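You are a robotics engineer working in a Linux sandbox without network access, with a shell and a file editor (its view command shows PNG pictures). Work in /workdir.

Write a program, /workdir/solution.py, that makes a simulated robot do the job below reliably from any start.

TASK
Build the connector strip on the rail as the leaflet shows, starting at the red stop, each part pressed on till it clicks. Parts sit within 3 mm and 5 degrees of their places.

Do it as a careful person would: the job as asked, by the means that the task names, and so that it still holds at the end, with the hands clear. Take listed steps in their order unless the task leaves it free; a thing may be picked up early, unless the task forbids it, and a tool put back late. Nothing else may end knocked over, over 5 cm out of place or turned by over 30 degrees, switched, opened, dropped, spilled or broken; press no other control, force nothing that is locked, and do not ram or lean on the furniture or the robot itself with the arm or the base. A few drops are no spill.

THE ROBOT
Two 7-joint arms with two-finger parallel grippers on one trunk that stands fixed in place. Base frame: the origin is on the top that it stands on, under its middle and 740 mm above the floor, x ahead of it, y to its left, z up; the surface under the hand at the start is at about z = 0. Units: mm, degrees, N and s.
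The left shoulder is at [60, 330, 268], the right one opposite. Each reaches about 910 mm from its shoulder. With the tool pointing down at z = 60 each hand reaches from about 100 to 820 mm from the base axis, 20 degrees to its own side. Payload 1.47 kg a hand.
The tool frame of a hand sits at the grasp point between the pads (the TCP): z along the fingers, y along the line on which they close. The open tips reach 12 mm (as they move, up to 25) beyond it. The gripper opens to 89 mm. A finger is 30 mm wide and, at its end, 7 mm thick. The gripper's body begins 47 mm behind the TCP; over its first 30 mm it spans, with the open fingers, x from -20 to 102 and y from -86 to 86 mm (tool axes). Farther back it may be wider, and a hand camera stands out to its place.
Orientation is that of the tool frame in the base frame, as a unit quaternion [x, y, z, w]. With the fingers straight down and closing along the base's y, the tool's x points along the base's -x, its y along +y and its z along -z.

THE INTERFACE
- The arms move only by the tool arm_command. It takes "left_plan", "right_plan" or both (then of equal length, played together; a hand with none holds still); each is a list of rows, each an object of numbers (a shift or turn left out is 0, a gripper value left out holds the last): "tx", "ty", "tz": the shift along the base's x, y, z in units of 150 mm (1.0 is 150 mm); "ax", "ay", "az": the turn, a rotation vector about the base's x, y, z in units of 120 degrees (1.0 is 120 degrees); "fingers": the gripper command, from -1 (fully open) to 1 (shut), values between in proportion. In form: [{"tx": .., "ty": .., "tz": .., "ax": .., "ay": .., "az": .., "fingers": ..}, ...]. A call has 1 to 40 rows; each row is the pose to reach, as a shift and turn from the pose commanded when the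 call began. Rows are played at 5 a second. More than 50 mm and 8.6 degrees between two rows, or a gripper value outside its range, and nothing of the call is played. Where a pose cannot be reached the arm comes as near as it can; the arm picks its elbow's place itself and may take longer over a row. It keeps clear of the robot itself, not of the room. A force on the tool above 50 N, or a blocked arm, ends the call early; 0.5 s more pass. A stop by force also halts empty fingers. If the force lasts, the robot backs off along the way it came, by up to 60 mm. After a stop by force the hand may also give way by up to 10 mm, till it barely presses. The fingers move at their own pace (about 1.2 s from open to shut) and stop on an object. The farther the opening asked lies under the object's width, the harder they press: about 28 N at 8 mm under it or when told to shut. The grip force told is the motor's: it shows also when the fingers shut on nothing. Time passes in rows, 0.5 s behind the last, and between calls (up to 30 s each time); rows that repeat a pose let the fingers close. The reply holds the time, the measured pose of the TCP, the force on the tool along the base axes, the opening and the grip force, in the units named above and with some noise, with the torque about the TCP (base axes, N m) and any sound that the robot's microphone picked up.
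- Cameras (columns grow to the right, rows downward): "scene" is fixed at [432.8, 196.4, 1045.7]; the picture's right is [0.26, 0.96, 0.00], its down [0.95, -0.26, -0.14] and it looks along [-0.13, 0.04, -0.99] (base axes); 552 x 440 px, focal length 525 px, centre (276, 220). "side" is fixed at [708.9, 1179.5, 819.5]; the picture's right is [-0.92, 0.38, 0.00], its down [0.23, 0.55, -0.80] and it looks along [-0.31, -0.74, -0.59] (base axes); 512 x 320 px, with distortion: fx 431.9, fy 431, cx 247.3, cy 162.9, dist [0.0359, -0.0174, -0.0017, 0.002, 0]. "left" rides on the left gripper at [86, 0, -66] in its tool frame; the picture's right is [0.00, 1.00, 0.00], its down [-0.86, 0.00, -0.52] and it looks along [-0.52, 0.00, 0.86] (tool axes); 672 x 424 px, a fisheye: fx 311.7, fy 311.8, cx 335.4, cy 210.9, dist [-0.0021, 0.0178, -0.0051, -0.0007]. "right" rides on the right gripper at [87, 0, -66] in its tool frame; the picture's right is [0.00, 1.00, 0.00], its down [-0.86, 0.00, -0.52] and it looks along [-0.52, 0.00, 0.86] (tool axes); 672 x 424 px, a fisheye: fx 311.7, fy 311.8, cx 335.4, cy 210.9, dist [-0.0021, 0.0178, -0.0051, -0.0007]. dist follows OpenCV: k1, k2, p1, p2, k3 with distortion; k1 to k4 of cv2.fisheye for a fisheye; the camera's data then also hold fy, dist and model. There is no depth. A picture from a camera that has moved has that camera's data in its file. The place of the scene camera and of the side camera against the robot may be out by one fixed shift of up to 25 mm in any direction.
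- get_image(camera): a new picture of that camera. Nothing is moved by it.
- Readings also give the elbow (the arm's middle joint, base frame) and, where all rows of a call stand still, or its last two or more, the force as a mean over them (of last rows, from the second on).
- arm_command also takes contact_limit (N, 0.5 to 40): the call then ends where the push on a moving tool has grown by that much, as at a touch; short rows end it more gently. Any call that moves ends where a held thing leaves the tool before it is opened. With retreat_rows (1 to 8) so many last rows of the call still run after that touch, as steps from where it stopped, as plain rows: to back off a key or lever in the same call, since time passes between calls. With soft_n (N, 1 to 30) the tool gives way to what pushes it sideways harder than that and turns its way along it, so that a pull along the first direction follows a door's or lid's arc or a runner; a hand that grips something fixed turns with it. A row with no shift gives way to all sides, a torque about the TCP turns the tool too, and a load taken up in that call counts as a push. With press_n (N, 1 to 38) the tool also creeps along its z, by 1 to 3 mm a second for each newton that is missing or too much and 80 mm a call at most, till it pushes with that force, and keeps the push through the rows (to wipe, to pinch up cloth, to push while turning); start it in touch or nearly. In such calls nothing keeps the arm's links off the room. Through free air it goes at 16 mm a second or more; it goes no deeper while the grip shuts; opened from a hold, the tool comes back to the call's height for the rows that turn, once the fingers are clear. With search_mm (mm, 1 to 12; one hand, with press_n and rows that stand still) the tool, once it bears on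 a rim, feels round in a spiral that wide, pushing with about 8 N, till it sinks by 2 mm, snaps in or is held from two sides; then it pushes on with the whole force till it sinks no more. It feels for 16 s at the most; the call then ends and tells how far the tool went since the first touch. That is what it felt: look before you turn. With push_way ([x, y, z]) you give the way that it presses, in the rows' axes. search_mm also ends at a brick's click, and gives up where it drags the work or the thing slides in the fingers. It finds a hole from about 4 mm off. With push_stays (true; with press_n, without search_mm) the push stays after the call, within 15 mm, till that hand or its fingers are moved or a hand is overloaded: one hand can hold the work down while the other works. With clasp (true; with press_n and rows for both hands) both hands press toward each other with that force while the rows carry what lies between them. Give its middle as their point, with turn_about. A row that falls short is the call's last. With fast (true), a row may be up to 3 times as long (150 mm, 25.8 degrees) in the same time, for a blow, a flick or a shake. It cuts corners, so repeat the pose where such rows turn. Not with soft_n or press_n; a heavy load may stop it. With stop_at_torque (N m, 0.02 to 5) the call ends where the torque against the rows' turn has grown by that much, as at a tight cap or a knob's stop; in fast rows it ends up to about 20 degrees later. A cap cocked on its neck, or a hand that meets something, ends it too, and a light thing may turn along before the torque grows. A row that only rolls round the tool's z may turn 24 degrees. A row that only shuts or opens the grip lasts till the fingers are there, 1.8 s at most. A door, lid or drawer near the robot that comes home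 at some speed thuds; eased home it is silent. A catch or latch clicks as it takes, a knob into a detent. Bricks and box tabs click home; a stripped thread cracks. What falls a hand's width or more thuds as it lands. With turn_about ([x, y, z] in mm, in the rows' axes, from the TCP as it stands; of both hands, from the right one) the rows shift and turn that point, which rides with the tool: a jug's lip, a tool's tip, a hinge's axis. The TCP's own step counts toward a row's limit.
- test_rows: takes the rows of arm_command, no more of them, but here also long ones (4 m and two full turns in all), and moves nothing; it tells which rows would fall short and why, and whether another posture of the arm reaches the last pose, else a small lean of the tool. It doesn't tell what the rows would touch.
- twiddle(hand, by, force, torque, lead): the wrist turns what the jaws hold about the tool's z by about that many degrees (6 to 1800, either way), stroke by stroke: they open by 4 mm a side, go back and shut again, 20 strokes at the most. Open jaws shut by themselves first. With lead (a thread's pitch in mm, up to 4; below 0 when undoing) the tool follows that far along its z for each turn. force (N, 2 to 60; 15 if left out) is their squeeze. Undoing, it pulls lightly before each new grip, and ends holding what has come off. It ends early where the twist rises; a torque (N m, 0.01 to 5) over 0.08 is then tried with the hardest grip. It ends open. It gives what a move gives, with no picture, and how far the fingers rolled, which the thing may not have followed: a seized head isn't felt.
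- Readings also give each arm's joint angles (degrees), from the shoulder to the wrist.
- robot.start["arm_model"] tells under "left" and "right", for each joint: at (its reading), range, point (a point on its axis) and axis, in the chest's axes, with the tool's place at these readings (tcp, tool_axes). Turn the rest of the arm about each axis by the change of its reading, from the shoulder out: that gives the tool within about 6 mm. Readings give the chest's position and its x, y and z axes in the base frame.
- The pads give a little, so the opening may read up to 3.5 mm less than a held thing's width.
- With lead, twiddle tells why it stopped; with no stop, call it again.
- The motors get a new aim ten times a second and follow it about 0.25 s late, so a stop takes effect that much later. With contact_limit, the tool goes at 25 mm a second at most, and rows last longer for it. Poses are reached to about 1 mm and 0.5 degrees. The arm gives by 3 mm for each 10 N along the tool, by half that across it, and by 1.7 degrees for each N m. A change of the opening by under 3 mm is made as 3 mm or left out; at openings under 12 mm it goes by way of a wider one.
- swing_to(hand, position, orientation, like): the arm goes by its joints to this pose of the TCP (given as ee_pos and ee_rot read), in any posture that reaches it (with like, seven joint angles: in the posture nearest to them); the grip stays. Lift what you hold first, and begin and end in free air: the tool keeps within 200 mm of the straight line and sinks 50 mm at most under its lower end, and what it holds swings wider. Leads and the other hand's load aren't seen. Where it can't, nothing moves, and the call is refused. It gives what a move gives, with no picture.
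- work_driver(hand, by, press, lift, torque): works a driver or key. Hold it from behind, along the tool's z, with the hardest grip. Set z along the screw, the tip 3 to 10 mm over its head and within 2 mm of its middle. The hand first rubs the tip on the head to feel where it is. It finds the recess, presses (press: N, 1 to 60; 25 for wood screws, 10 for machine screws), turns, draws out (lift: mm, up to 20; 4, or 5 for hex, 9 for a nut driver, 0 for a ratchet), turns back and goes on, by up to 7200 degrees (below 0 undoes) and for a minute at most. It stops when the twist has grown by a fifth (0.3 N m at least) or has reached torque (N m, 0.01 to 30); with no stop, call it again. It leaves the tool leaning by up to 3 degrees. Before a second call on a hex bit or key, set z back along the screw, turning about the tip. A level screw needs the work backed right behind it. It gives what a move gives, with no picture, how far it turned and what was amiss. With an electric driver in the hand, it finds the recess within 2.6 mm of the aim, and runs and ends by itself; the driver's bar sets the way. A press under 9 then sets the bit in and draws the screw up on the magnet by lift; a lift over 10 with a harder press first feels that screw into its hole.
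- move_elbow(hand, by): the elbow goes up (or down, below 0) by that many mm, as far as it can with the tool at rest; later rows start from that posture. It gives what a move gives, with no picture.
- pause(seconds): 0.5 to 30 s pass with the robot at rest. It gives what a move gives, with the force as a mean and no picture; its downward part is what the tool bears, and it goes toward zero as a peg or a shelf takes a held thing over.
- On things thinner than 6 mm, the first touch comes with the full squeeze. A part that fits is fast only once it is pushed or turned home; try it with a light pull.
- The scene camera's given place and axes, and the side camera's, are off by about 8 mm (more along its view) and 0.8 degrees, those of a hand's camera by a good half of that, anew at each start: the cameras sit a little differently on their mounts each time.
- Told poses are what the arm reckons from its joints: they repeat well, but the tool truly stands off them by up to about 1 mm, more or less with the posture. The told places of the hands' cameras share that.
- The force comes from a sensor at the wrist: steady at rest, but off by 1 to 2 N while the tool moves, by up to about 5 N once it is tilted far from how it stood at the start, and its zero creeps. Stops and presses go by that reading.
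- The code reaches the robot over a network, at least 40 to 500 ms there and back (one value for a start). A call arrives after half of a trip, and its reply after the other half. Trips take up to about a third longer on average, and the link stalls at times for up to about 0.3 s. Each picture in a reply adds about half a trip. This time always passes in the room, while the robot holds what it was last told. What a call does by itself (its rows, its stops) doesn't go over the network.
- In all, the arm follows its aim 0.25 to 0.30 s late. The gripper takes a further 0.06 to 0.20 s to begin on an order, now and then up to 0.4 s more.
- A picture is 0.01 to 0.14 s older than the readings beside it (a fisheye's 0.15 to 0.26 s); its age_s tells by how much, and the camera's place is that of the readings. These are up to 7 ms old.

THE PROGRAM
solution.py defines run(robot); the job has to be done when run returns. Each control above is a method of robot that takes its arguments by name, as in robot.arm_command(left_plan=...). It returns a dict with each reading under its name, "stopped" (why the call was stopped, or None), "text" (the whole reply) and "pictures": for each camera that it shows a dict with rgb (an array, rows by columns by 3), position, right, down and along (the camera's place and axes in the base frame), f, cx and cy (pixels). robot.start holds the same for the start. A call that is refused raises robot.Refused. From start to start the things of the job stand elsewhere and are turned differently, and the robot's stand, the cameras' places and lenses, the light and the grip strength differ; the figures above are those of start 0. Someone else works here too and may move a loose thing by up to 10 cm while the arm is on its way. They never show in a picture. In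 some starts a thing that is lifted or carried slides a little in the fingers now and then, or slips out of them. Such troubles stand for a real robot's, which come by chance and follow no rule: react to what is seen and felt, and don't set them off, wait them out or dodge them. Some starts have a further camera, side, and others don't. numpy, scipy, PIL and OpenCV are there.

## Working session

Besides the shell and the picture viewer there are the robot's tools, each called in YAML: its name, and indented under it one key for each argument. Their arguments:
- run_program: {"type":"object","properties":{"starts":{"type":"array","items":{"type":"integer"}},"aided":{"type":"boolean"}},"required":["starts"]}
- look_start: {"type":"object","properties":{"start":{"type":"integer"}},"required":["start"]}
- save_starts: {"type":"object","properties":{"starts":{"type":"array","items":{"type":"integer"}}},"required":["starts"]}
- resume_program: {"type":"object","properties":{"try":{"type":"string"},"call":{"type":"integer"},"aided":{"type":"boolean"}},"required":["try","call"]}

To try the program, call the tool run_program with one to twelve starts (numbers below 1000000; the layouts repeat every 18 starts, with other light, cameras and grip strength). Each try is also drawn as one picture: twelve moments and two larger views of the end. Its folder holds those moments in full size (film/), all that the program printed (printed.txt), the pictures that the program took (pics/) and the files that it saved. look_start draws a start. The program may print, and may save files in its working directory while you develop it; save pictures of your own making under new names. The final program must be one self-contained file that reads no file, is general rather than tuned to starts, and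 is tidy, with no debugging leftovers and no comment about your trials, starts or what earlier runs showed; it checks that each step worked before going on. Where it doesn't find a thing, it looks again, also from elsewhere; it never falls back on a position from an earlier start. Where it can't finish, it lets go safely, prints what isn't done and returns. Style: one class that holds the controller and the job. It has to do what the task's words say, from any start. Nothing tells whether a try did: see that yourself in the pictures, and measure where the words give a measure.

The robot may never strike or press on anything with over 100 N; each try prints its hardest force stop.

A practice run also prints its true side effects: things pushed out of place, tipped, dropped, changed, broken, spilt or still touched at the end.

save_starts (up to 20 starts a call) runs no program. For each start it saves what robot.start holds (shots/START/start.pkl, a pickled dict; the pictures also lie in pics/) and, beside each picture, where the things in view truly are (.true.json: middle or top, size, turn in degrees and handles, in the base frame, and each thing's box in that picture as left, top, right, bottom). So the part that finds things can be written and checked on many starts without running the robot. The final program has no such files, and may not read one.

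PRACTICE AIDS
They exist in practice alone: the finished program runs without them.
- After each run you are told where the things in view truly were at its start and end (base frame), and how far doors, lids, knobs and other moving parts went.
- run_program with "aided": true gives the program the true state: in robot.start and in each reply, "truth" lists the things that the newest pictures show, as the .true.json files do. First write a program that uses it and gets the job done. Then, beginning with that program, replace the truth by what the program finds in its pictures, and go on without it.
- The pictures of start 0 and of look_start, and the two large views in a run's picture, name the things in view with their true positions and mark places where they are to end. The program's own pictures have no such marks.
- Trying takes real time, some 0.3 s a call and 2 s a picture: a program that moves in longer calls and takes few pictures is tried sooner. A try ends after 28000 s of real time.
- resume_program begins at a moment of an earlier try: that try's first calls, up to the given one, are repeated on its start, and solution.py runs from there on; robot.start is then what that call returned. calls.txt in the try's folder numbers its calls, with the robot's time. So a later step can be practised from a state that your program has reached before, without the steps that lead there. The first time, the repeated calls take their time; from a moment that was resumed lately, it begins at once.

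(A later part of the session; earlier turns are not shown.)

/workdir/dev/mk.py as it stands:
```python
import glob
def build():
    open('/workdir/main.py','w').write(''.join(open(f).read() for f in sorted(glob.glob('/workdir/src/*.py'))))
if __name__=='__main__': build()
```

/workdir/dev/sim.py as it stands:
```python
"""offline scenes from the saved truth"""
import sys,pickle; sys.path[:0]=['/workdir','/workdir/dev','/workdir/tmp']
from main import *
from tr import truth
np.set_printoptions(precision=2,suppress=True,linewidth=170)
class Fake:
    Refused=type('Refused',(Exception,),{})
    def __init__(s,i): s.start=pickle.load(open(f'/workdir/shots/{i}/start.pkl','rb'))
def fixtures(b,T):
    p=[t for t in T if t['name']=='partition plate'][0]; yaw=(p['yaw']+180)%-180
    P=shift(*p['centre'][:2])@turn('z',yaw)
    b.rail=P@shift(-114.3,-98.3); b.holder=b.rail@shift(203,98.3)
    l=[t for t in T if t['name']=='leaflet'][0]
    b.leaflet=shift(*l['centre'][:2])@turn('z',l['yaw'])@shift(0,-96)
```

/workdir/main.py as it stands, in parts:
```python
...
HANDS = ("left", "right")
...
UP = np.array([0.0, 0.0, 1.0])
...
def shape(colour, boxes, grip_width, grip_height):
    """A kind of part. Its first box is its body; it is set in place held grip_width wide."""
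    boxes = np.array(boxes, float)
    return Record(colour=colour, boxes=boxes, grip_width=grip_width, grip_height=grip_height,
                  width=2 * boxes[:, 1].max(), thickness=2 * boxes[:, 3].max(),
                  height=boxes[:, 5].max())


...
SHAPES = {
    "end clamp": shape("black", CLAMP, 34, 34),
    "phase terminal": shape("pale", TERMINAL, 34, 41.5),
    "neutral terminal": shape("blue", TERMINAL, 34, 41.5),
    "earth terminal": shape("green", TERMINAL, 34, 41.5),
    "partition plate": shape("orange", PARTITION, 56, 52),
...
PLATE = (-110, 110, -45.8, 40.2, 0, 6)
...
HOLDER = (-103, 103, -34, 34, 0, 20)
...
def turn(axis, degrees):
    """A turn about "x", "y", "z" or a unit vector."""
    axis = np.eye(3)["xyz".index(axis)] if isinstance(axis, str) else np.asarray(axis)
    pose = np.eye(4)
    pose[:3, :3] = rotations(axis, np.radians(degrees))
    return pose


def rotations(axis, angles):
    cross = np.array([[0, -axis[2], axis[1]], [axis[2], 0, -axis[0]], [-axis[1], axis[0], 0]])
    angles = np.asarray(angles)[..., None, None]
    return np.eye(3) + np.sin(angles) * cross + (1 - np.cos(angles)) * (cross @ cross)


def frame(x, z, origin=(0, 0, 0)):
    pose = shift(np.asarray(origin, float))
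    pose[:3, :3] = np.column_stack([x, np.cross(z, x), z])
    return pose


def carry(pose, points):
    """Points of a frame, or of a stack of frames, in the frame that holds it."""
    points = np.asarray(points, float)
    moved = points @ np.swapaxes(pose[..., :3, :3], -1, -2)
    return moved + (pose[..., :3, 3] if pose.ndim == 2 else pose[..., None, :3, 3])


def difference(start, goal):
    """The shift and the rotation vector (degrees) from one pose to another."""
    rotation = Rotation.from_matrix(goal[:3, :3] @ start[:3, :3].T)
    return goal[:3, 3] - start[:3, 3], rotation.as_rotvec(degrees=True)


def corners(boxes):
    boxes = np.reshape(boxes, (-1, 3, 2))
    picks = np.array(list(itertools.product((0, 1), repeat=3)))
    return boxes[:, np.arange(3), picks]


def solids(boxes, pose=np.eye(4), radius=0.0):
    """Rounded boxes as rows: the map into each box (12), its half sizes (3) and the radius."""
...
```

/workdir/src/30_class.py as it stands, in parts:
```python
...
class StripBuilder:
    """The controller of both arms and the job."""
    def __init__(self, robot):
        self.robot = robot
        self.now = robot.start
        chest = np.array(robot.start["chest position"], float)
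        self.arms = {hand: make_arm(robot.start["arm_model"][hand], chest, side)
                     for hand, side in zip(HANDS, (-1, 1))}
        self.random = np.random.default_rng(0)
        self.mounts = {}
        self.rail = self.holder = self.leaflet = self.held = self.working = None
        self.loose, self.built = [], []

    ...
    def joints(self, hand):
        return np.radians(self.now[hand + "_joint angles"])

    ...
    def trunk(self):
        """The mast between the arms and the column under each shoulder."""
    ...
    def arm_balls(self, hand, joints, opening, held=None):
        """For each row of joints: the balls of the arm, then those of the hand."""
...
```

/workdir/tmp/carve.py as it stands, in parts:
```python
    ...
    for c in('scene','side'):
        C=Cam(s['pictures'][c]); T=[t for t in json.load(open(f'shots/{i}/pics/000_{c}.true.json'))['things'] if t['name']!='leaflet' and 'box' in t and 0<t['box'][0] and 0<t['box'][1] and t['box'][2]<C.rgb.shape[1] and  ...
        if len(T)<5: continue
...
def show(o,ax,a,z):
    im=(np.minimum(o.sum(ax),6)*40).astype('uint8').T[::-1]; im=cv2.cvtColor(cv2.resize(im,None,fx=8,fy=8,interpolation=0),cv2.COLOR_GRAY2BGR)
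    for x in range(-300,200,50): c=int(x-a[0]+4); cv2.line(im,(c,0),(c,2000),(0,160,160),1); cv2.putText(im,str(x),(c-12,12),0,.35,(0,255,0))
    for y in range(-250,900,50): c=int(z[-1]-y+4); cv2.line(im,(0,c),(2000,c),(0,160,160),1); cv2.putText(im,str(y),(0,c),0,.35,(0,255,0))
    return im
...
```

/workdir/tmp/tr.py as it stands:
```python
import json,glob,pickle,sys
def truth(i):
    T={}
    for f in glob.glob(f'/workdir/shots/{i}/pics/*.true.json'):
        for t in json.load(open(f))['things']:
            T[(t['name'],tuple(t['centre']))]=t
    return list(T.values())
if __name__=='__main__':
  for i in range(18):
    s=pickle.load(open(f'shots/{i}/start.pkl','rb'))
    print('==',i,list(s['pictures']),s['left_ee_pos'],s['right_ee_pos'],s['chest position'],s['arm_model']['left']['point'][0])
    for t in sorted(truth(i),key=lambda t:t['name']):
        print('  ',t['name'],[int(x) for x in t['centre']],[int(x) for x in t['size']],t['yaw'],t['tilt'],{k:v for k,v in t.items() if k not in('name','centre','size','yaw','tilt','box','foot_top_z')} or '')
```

View /workdir/tmp/a.png

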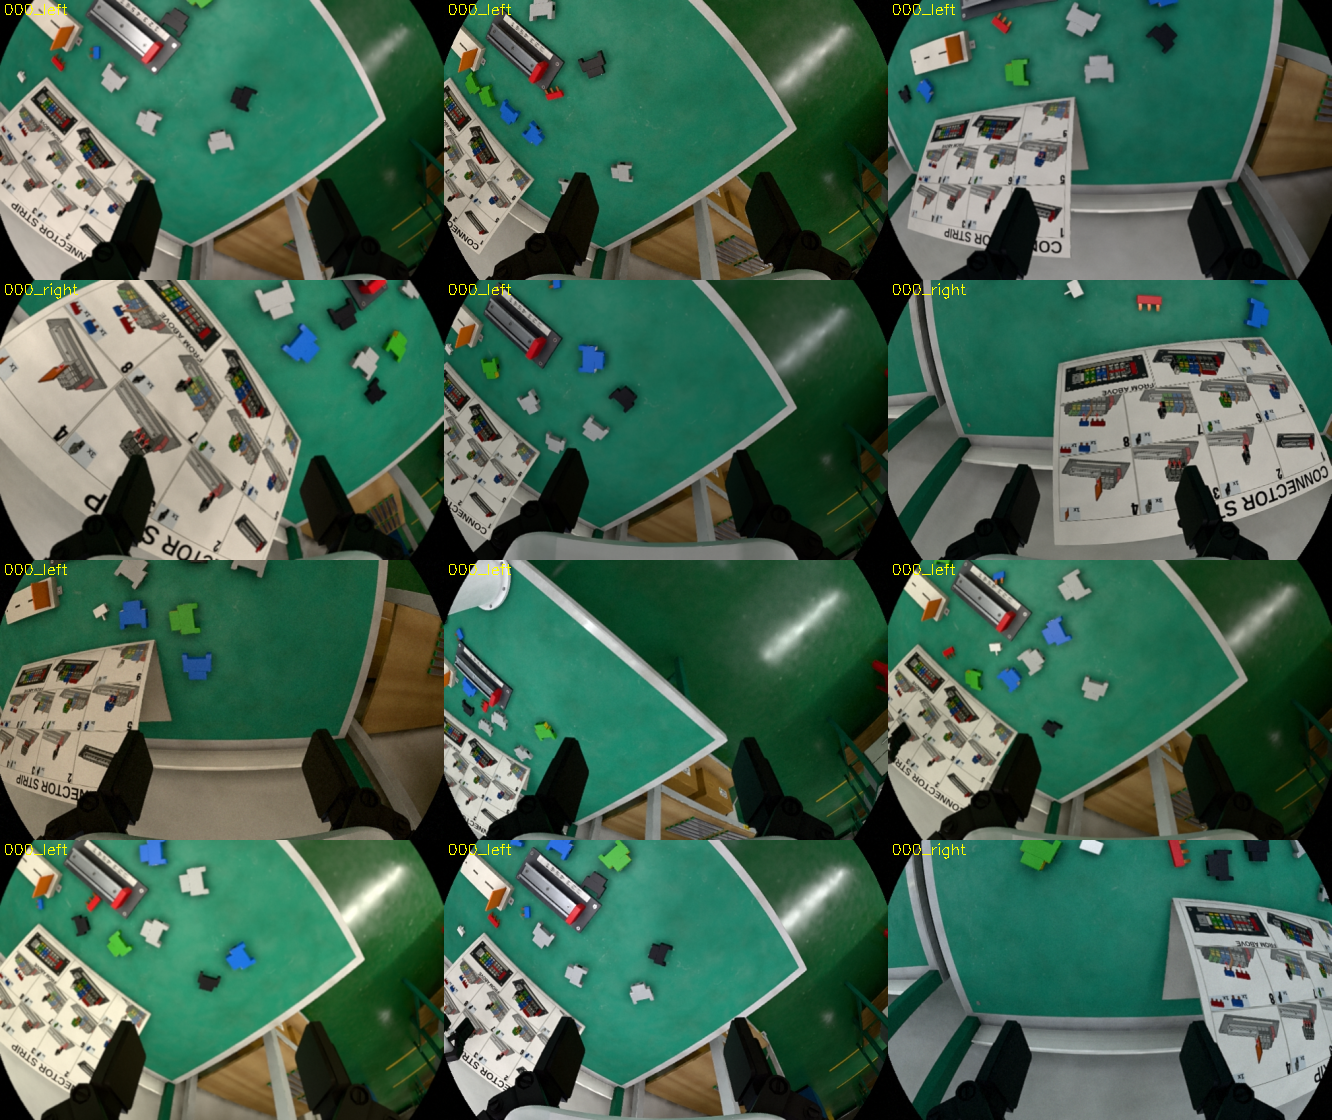

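```bash
cd /workdir; cat > src/20_vision.py <<'E'


# Colours as (log red/green, log blue/green). Neutral is split by brightness into pale and black.
TINTS = {"mat": (-1.05, -0.25), "pale": (0, 0), "blue": (-1.0, 0.6), "green": (-0.85, -1.2),
         "yellow": (0.1, -1.4), "orange": (0.7, -1.6), "copper": (0.65, -0.65), "red": (1.4, 0)}
COLOURS = list(TINTS) + ["black", "hidden"]
HIDDEN = COLOURS.index("hidden")
# What else shows on a part beside its own colour: pins, labels, shade.
ALSO = {"black": [], "pale": [], "blue": ["copper", "orange", "yellow"], "green": ["yellow"],
        "orange": ["copper", "yellow"], "red": ["copper", "orange", "yellow"]}


def make_view(picture, mount=np.eye(4)):
    """A picture with its camera, and for each pixel how much it looks like each colour."""
    told = shift(np.array(picture["position"], float))
    told[:3, :3] = Rotation.from_matrix(
        np.column_stack([picture["right"], picture["down"], picture["along"]])).as_matrix()
    rgb = np.asarray(picture["rgb"])[..., :3].astype(np.float32)
    logs = np.log(cv2.GaussianBlur(rgb, (0, 0), 0.6) + 8)
    warm, cold = logs[..., 0] - logs[..., 1], logs[..., 2] - logs[..., 1]
    gaps = np.array([(warm - a) ** 2 + (cold - b) ** 2 for a, b in TINTS.values()])
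    shares = np.exp(np.maximum((gaps.min(0) - gaps) * 4, -30))
    shares /= shares.sum(0)
    mat = shares[0] > 0.9
    level = np.percentile(logs[..., 1][mat], 60) if mat.sum() > 500 else 4.7
    dark = 1 / (1 + np.exp((logs[..., 1] - level + 0.55) * 10))
    shares = np.concatenate([shares, (shares[1] * dark)[None]])
    shares[1] *= 1 - dark
    return Record(told=told, pose=told @ mount, rgb=rgb, shares=shares,
                  labels=shares.argmax(0).astype(np.uint8),
                  focal=np.array([picture["f"], picture.get("fy", picture["f"])], float),
                  centre=np.array([picture["cx"], picture["cy"]], float),
                  dist=np.r_[picture.get("dist", []), np.zeros(5)],
                  fisheye=picture.get("model") == "fisheye", screens=solids(np.zeros((0, 6))))


def project(view, points, pose=None):
    """Pixels of points in the base frame; far outside the picture for those behind the lens."""
    pose = view.pose if pose is None else pose
    local = (points - pose[:3, 3]) @ pose[:3, :3]
    k, side = view.dist, np.hypot(local[..., 0], local[..., 1]) + 1e-9
    angle = np.arctan2(side, local[..., 2])
    if view.fisheye:
        square = angle ** 2
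        radius = angle * (1 + square * (k[0] + square * (k[1] + square * (k[2] + square * k[3]))))
    else:
        radius = np.tan(np.minimum(angle, 0.8))
        radius = radius * (1 + radius ** 2 * (k[0] + radius ** 2 * k[1]))
    radius = np.where(angle < (1.4 if view.fisheye else 0.8), radius, 5.0)
    return view.centre + view.focal * local[..., :2] * (radius / side)[..., None]


def rays(view, pixels):
    """Unit directions in the base frame through pixels."""
    plane = (np.asarray(pixels, float) - view.centre) / view.focal
    seen, k = np.linalg.norm(plane, axis=-1) + 1e-9, view.dist
    true = seen
    for _ in range(3):
        square = true ** 2
        true = seen / (1 + square * (k[0] + square * (k[1] + view.fisheye * square * (k[2] + square * k[3]))))
    angle = true if view.fisheye else np.arctan(true)
    local = np.concatenate([plane * (np.sin(angle) / seen)[..., None], np.cos(angle)[..., None]], -1)
    return local @ view.pose[:3, :3].T


def on_level(view, pixels, height):
    """Where the rays through pixels come down to a height."""
    ways = rays(view, pixels)
    return view.pose[:3, 3] + ways * ((height - view.pose[2, 3]) / np.minimum(ways[..., 2], -0.02))[..., None]


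def in_picture(view, pixels, border=2):
    inside = ((pixels > border) & (pixels < np.array(view.labels.shape[::-1]) - 1 - border)).all(-1)
    return inside & (np.linalg.norm((pixels - view.centre) / view.focal, axis=-1) < 1.02)


def labels_at(view, points):
    pixels = project(view, points)
    inside = in_picture(view, pixels)
    pixels = np.rint(pixels * inside[..., None]).astype(int)
    return np.where(inside, view.labels[pixels[..., 1], pixels[..., 0]], HIDDEN)


def sample(image, pixels):
    pixels = pixels.astype(np.float32)
    return cv2.remap(image, pixels[..., 0], pixels[..., 1], cv2.INTER_LINEAR,
                     borderMode=cv2.BORDER_REPLICATE)


def blocked(eye, points, things, margin=0.0):
    """Whether the line from the eye to each point passes through one of the solids."""
    ways = (np.reshape(points, (-1, 3)) - eye).T.astype(np.float32)
    hit = np.zeros(ways.shape[1], bool)
    for thing in things:
        into, half, radius = thing[:12].reshape(3, 4), thing[12:15, None], thing[15]
        index = np.flatnonzero(~hit)
        start = (into[:, :3] @ eye + into[:, 3]).astype(np.float32)[:, None]
        way = into[:, :3] @ ways[:, index] + 1e-9
        middle, span = -start / way, (half + radius + margin) / np.abs(way)
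        enter, leave = np.maximum((middle - span).max(0), 0), np.minimum((middle + span).min(0), 1)
        inside = enter < leave
        index, way, at = index[inside], way[:, inside], (enter + leave)[inside] / 2
        if radius:
            for _ in range(3):
                core = np.clip(start + way * at, -half, half)
                at = np.clip(((core - start) * way).sum(0) / (way * way).sum(0), 0, 1)
            index = index[np.linalg.norm(start + way * at - core, axis=0) < radius + margin]
        hit[index] = True
    return hit.reshape(np.shape(points)[:-1])


def hide(view, things, colours=None, margin=0.0):
    """Marks what shows the solids instead of the bench as hidden, in these colours or in all."""
    chosen = [COLOURS.index(name) for name in colours or COLOURS[1:-1]]
    rows, columns = np.nonzero(np.isin(view.labels, chosen))
    points = on_level(view, np.column_stack([columns, rows]), 0)
    hit = blocked(view.pose[:3, 3], points, things, margin)
    view.labels[rows[hit], columns[hit]] = HIDDEN


def patch(x0, x1, y0, y1, z, spacing):
    """Points spread over a level rectangle."""
    xs, ys = (np.linspace(a, b, int((b - a) / spacing) + 1 + (b > a)) for a, b in ((x0, x1), (y0, y1)))
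    return np.array([(x, y, z) for x in xs for y in ys], float)


def rim(x0, x1, y0, y1, z, out, spacing):
    """Points along a level rectangle's edge, by out outside of it."""
    sides = [(x0, x1, y0 - out, y0 - out), (x0, x1, y1 + out, y1 + out),
             (x0 - out, x0 - out, y0, y1), (x1 + out, x1 + out, y0, y1)]
    return np.vstack([patch(*side, z, spacing) for side in sides])


def looks_of_fixtures():
    """For each fixture: groups of points on and round it, and the colours that they show."""
    neutral, face = ("pale", "black"), turn("x", 62)
    print_colours = [name for name in COLOURS[1:-1]]
    return {
        "rail": [(rim(*PLATE[:4], 6, -3, 30), neutral), (rim(*PLATE[:4], 0, 6, 30), ("mat",)),
                 (patch(-82, -73, -16, 16, 37, 12), ("red",)),
                 (patch(-70, 70, -38, -38, 6, 20), ("pale",)),
                 (patch(-60, 85, 33, 33, 6, 20), ("black",))],
        "holder": [(rim(*HOLDER[:4], 20, -3, 25), ("pale", "orange")),
                   (rim(*HOLDER[:4], 10, 14, 25), ("mat",)),
                   (patch(-70, 90, -15, 15, 20, 30), ("pale",))],
        "leaflet": [(carry(face, patch(-190, 190, 25, 280, 0, 65)), print_colours),
                    (carry(face, patch(-200, 200, 7, 7, 0, 30)), ("pale",)),
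                    (carry(face, patch(-203, 203, 10, 120, 0, 28)[np.r_[:5, -5:0]]), ("pale",)),
                    (patch(-200, 200, -8, -8, 0, 30), ("mat",)),
                    (carry(face, patch(-220, 220, 5, 45, 0, 12)[np.r_[:5, -5:0]]), ("mat",))]}


def locate(views, groups, around, spread, random):
    """The level pose near a guess at which a fixture's points best show their colours, and
    the share of them that do. The spread is in x, y and degrees of the guess's frame."""
    points = np.vstack([group for group, _ in groups])
    table = np.vstack([np.tile([(name in colours) - 0.7 * (name not in colours) for name in COLOURS],
                               (len(group), 1)) / len(group) / len(groups) for group, colours in groups])
    table[:, HIDDEN] = 0

    def poses(rows):
        stack = np.tile(np.eye(4), (len(rows), 1, 1))
        stack[:, :3, :3], stack[:, :2, 3] = rotations(UP, np.radians(rows[:, 2])), rows[:, :2]
        return around @ stack

    def scores(rows):
        total = seen = 0
        for view in views:
            labels = labels_at(view, carry(poses(rows), points))
            total = total + table[np.arange(len(points)), labels]
            seen = seen + (labels != HIDDEN)
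        return (total / np.maximum(seen, 1)).sum(1)

    rows = random.uniform(-1, 1, (int(np.clip(np.prod(spread) / 1200, 1500, 40000)), 3)) * spread
    for size in (14, 9, 6, 4, 2.5, 1.5, 1):
        marks = np.concatenate([scores(rows[at:at + 2000]) for at in range(0, len(rows), 2000)])
        best = rows[np.argsort(-marks)[:int(8 + size * 6)]]
        rows = np.vstack([best, np.repeat(best, 14, 0)
                          + random.normal(0, size, (14 * len(best), 3)) * (1, 1, 0.5)])
    return poses(np.median(best, 0)[None])[0], marks.max()


def find_screw(view, point, within):
    """The pixel of the bright screw head near a point on the dark plate, or None."""
    pitch, span = 0.25, 28
    across = np.arange(-span - int(within / pitch), span + int(within / pitch) + 1) * pitch
    grid = point + np.stack([*np.meshgrid(across, across), np.zeros((len(across),) * 2)], -1)
    pixels = project(view, grid)
    if not in_picture(view, pixels[len(across) // 2, len(across) // 2], 14):
        return None
    radius = np.hypot(*np.mgrid[-span:span + 1, -span:span + 1]) * pitch
    head = cv2.GaussianBlur((radius < 4.5) - np.float32(0.4) * (radius < 1.6), (0, 0), 2)
    match = cv2.matchTemplate(sample(view.rgb[..., 0], pixels), head.astype(np.float32),
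                              cv2.TM_CCOEFF_NORMED)
    row, column = np.unravel_index(match.argmax(), match.shape)
    if match.max() < 0.7 or min(row, column) == 0 or max(row, column) == len(match) - 1:
        return None
    fine = [(a - c) / (a - 2 * b + c) / 2
            for a, b, c in (match[row, column - 1:column + 2], match[row - 1:row + 2, column])]
    return project(view, grid[row + span, column + span] + pitch * np.r_[fine, 0])


def nudge(values):
    """The pose of a small shift (mm) and turn (degrees)."""
    pose = shift(np.asarray(values[:3], float))
    pose[:3, :3] = Rotation.from_rotvec(values[3:], degrees=True).as_matrix()
    return pose


def edge_points(boxes):
    """Points along the boxes' edges, and the normals of the two faces that meet there."""
    rows = []
    for box in np.reshape(boxes, (-1, 3, 2)):
        for along, first_end, second_end in itertools.product(range(3), (0, 1), (0, 1)):
            first, second = (along + 1) % 3, (along + 2) % 3
            low, high = box[along]
            for at in np.linspace(low + 1, high - 1, int((high - low) / 2)):
                row = np.zeros((3, 3))
                row[0, [along, first, second]] = at, box[first, first_end], box[second, second_end]
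                row[1, first], row[2, second] = 2 * first_end - 1, 2 * second_end - 1
                rows.append(row)
    return np.swapaxes(rows, 0, 1)


EDGES = {kind: edge_points(form.boxes) for kind, form in SHAPES.items()}


def outline(view, kind, pose):
    """Points of the part on its outline in this view, and the outward normals in the picture."""
    points, first, second = EDGES[kind]
    eye = carry(np.linalg.inv(pose), view.pose[:3, 3])
    toward = eye - points
    edge = ((toward * first).sum(1) > 0) != ((toward * second).sum(1) > 0)
    points, toward, along = points[edge], toward[edge], np.cross(first, second)[edge]
    out = np.cross(along, toward)
    out *= (np.sign((out * (first + second)[edge]).sum(1)) / np.linalg.norm(out, axis=1))[:, None]
    keep = ~blocked(eye, eye + 2 * (points + 0.8 * out - eye), solids(SHAPES[kind].boxes))
    pixels = project(view, carry(pose, points))
    keep &= in_picture(view, pixels, 4)
    keep &= ~blocked(view.pose[:3, 3], carry(pose, points + 0.8 * out), view.screens)
    tangents = (project(view, carry(pose, points + along)) - pixels)[:, ::-1] * (1, -1)
    outward = ((project(view, carry(pose, points + out)) - pixels) * tangents).sum(1)
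    normals = tangents * (np.sign(outward) / (np.linalg.norm(tangents, axis=1) + 1e-9))[:, None]
    return points[keep], normals[keep]


def own_colours(kind):
    colour = SHAPES[kind].colour
    return [COLOURS.index(name) for name in [colour] + ALSO[colour]]


def fit(views, kind, pose, freedom, axes=np.eye(4), reach=6.0):
    """Moves a part's outline onto the edges of its colour. The freedom says how far it may be
    off along and about the given axes (mm, degrees), the reach how far edges are sought (mm).
    Returns the pose and the share of the outline that lies on an edge."""
    pivot = frame(axes[:3, 0], axes[:3, 2], carry(pose, (0, 0, SHAPES[kind].height / 2)))
    within = np.linalg.inv(pivot) @ pose
    images = [view.shares[own_colours(kind)].sum(0) for view in views]
    values, support = np.zeros(7), 0.0
    prior = np.diag(1 / np.maximum(np.r_[freedom, 0.5], 1e-3) ** 2)
    for window in reach * np.array([1, 1, 0.7, 0.5, 0.35, 0.25, 0.2, 0.2]):
        poses = [pivot @ nudge(values[:6] + 0.1 * step) @ within for step in np.eye(7)[:, :6]]
        slopes, misses, weights = [], [], []
        for view, image in zip(views, images):
            points, normals = outline(view, kind, poses[6])
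            if len(points) < 8:
                continue
            pixels = project(view, carry(np.array(poses), points))
            scale = view.focal[0] / np.linalg.norm(pivot[:3, 3] - view.pose[:3, 3])
            limit = max(2.0, window * scale)
            steps = np.arange(-np.ceil(limit) - 2, np.ceil(limit) + 2.1, 0.5)
            profile = sample(image, pixels[6][:, None] + steps[:, None] * normals[:, None])
            drops = sum(profile[:, 4 - at:-4 - at] - np.roll(profile, -at, 1)[:, 4:-4]
                        for at in (1, 2, 3, 4)) / 4
            best = (drops * np.exp(-0.5 * (steps[4:-4] / limit) ** 2)).argmax(1)
            near = best[:, None] + np.arange(9)
            falls = np.maximum(-np.diff(np.take_along_axis(profile, near, 1)), 0) + 1e-6
            misses.append((falls * (steps[near[:, :-1]] + 0.25)).sum(1) / falls.sum(1) - values[6])
            slopes.append(np.column_stack([((pixels[:6] - pixels[6]) * normals).sum(2).T / 0.1,
                                           np.ones(len(points))]))
            strong = np.clip(drops[np.arange(len(best)), best] * 2.5 - 0.5, 0, 1)
            weights.append(strong / (1 + (misses[-1] / (0.4 * limit)) ** 2) ** 2)
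        if not slopes:
            return pose, 0.0
        slopes, misses, weights = np.vstack(slopes), np.hstack(misses), np.hstack(weights)
        support = np.mean((weights > 0.15) & (np.abs(misses) < 1.2))
        weighted = slopes.T * weights * 0.5
        values += np.linalg.solve(weighted @ slopes + prior, weighted @ misses - prior @ values)
    return pivot @ nudge(values[:6]) @ within, support


def silhouette(view, kind, pose, origin=(0, 0), size=None):
    """The part's mask in the picture, or in a window of it."""
    mask = np.zeros(size or view.labels.shape, np.uint8)
    for pixels in project(view, carry(pose, corners(SHAPES[kind].boxes))):
        cv2.fillConvexPoly(mask, cv2.convexHull(np.rint((pixels - origin) * 8).astype(np.int32)),
                           1, shift=3)
    return mask > 0


def resting_poses(kind):
    """How a part can lie or stand on the bench, with its middle over the origin: flat first."""
    form = SHAPES[kind]
    turns = [turn("x", 90), turn("y", 90), turn("x", 180)]
    turns += [np.eye(4)] * (form.width >= 50)
    poses = []
    for pose in turns:
        points = carry(pose, corners(form.boxes).reshape(-1, 3))
        middle = (points.min(0) + points.max(0)) / 2
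        poses.append(shift(-middle[0], -middle[1], -points[:, 2].min()) @ pose)
    return poses


def middle_of(part):
    return carry(part.pose, (0, 0, SHAPES[part.kind].height / 2))


def match_blob(view, blob, kinds, floor=0.0):
    """The kind and resting pose that best cover a blob of pixels, and how well (0 to 1)."""
    rows, columns = np.nonzero(blob)
    centre = np.array([columns.mean(), rows.mean()])
    origin = np.maximum([columns.min() - 25, rows.min() - 25], 0)
    window = np.s_[origin[1]:rows.max() + 26, origin[0]:columns.max() + 26]
    blob, shown = blob[window], view.labels[window] != HIDDEN
    places = np.stack(np.meshgrid(*map(np.arange, blob.shape[::-1])), -1) + origin

    def overlap(kind, pose):
        mask = silhouette(view, kind, pose, origin, blob.shape)
        return (mask & blob).sum() / (((mask & shown) | blob).sum() + 0.3 * (mask & ~shown).sum())

    guesses = []
    for kind in kinds:
        for way, rest in enumerate(resting_poses(kind)):
            spot = on_level(view, centre, floor + middle_of(Record(kind=kind, pose=rest))[2])
            for yaw in range(0, 180 if way > 1 else 360, 15):
                pose = shift(spot[0], spot[1], floor) @ turn("z", yaw) @ rest
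                mask = silhouette(view, kind, pose, origin, blob.shape) & shown
                if mask.any():
                    pose = shift(spot - on_level(view, places[mask].mean(0), spot[2])) @ pose
                    guesses.append((overlap(kind, pose) - 0.03 * (way > 0), way, kind, pose))
    guesses.sort(key=lambda guess: -guess[0])
    results = []
    for _, way, kind, pose in guesses[:6]:
        pose, support = fit([view], kind, pose, (8, 8, 0, 0, 0, 15))
        mark = 0.65 * overlap(kind, pose) + 0.35 * support - 0.03 * (way > 0)
        results.append(Record(kind=kind, pose=pose, mark=mark))
    return max(results, key=lambda part: part.mark, default=None)
E
python dev/mk.py
cat > tmp/t4.py <<'E'
import sys,time,glob; sys.path[:0]=['dev']
from sim import *
G=looks_of_fixtures()
for d in sorted(int(x[6:]) for x in glob.glob('shots/*')):
    b=StripBuilder(Fake(d)); t=time.time(); res=[]
    balls=np.vstack([b.arm_balls(h,b.joints(h),88.8)[0] for h in HANDS]); balls=balls[balls[:,3]>8]
    S=np.vstack([b.trunk(),solids(np.repeat(balls[:,:3],2,axis=1),radius=balls[:,3])])
    for c,p in b.robot.start['pictures'].items():
        if c!='scene': continue
        v=make_view(p); hide(v,S)
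        T,m=locate([v],G['rail'],shift(350,0),(400,600,180),b.random); res.append((c,T,m))
    fixtures(b,truth(d%18))
    for c,T,m in res:
        e=difference(b.rail,T); print(d,c,'%.2f'%m,e[0][:2].round(),e[1][2].round(),'%.1fs'%(time.time()-t))
E
python tmp/t4.py
```

```text
0 scene 0.73 [-4.  5.] -2.0 0.7s
1 scene 0.75 [ 3. 18.] -0.0 0.7s
2 scene 0.91 [-13.  15.] -0.0 0.6s
3 scene 0.92 [-24.  21.] 0.0 0.7s
4 scene 0.83 [ 15. -18.] -0.0 0.7s
5 scene 0.46 [529. 386.] -0.0 0.6s
6 scene 0.86 [24.  7.] -0.0 0.7s
7 scene 0.50 [18. -1.] 0.0 0.6s
8 scene 0.79 [ 3. 11.] -0.0 0.6s
9 scene 0.93 [23. 17.] 1.0 0.6s
10 scene 0.81 [-14.  -6.] -0.0 0.6s
11 scene 0.37 [ 541. -110.] 2.0 0.6s
12 scene 0.48 [527. 309.] -1.0 0.6s
13 scene 0.74 [ 3. 19.] 0.0 0.7s
14 scene 0.66 [  5. -24.] -1.0 0.6s
15 scene 0.43 [ 199. -645.] 178.0 0.6s
16 scene 0.35 [-150. -773.] -155.0 0.7s
17 scene 0.69 [-7. 10.] 4.0 0.6s
18 scene 0.78 [ 1. 26.] -0.0 0.7s
19 scene 0.34 [381. 245.] 59.0 0.6s
20 scene 0.95 [16. 10.] 1.0 0.6s
37 scene 0.30 [-133. -454.] -90.0 0.6s
55 scene 0.44 [290.  48.] 167.0 0.6s
1001 scene 0.68 [10. 13.] -0.0 0.6s
```

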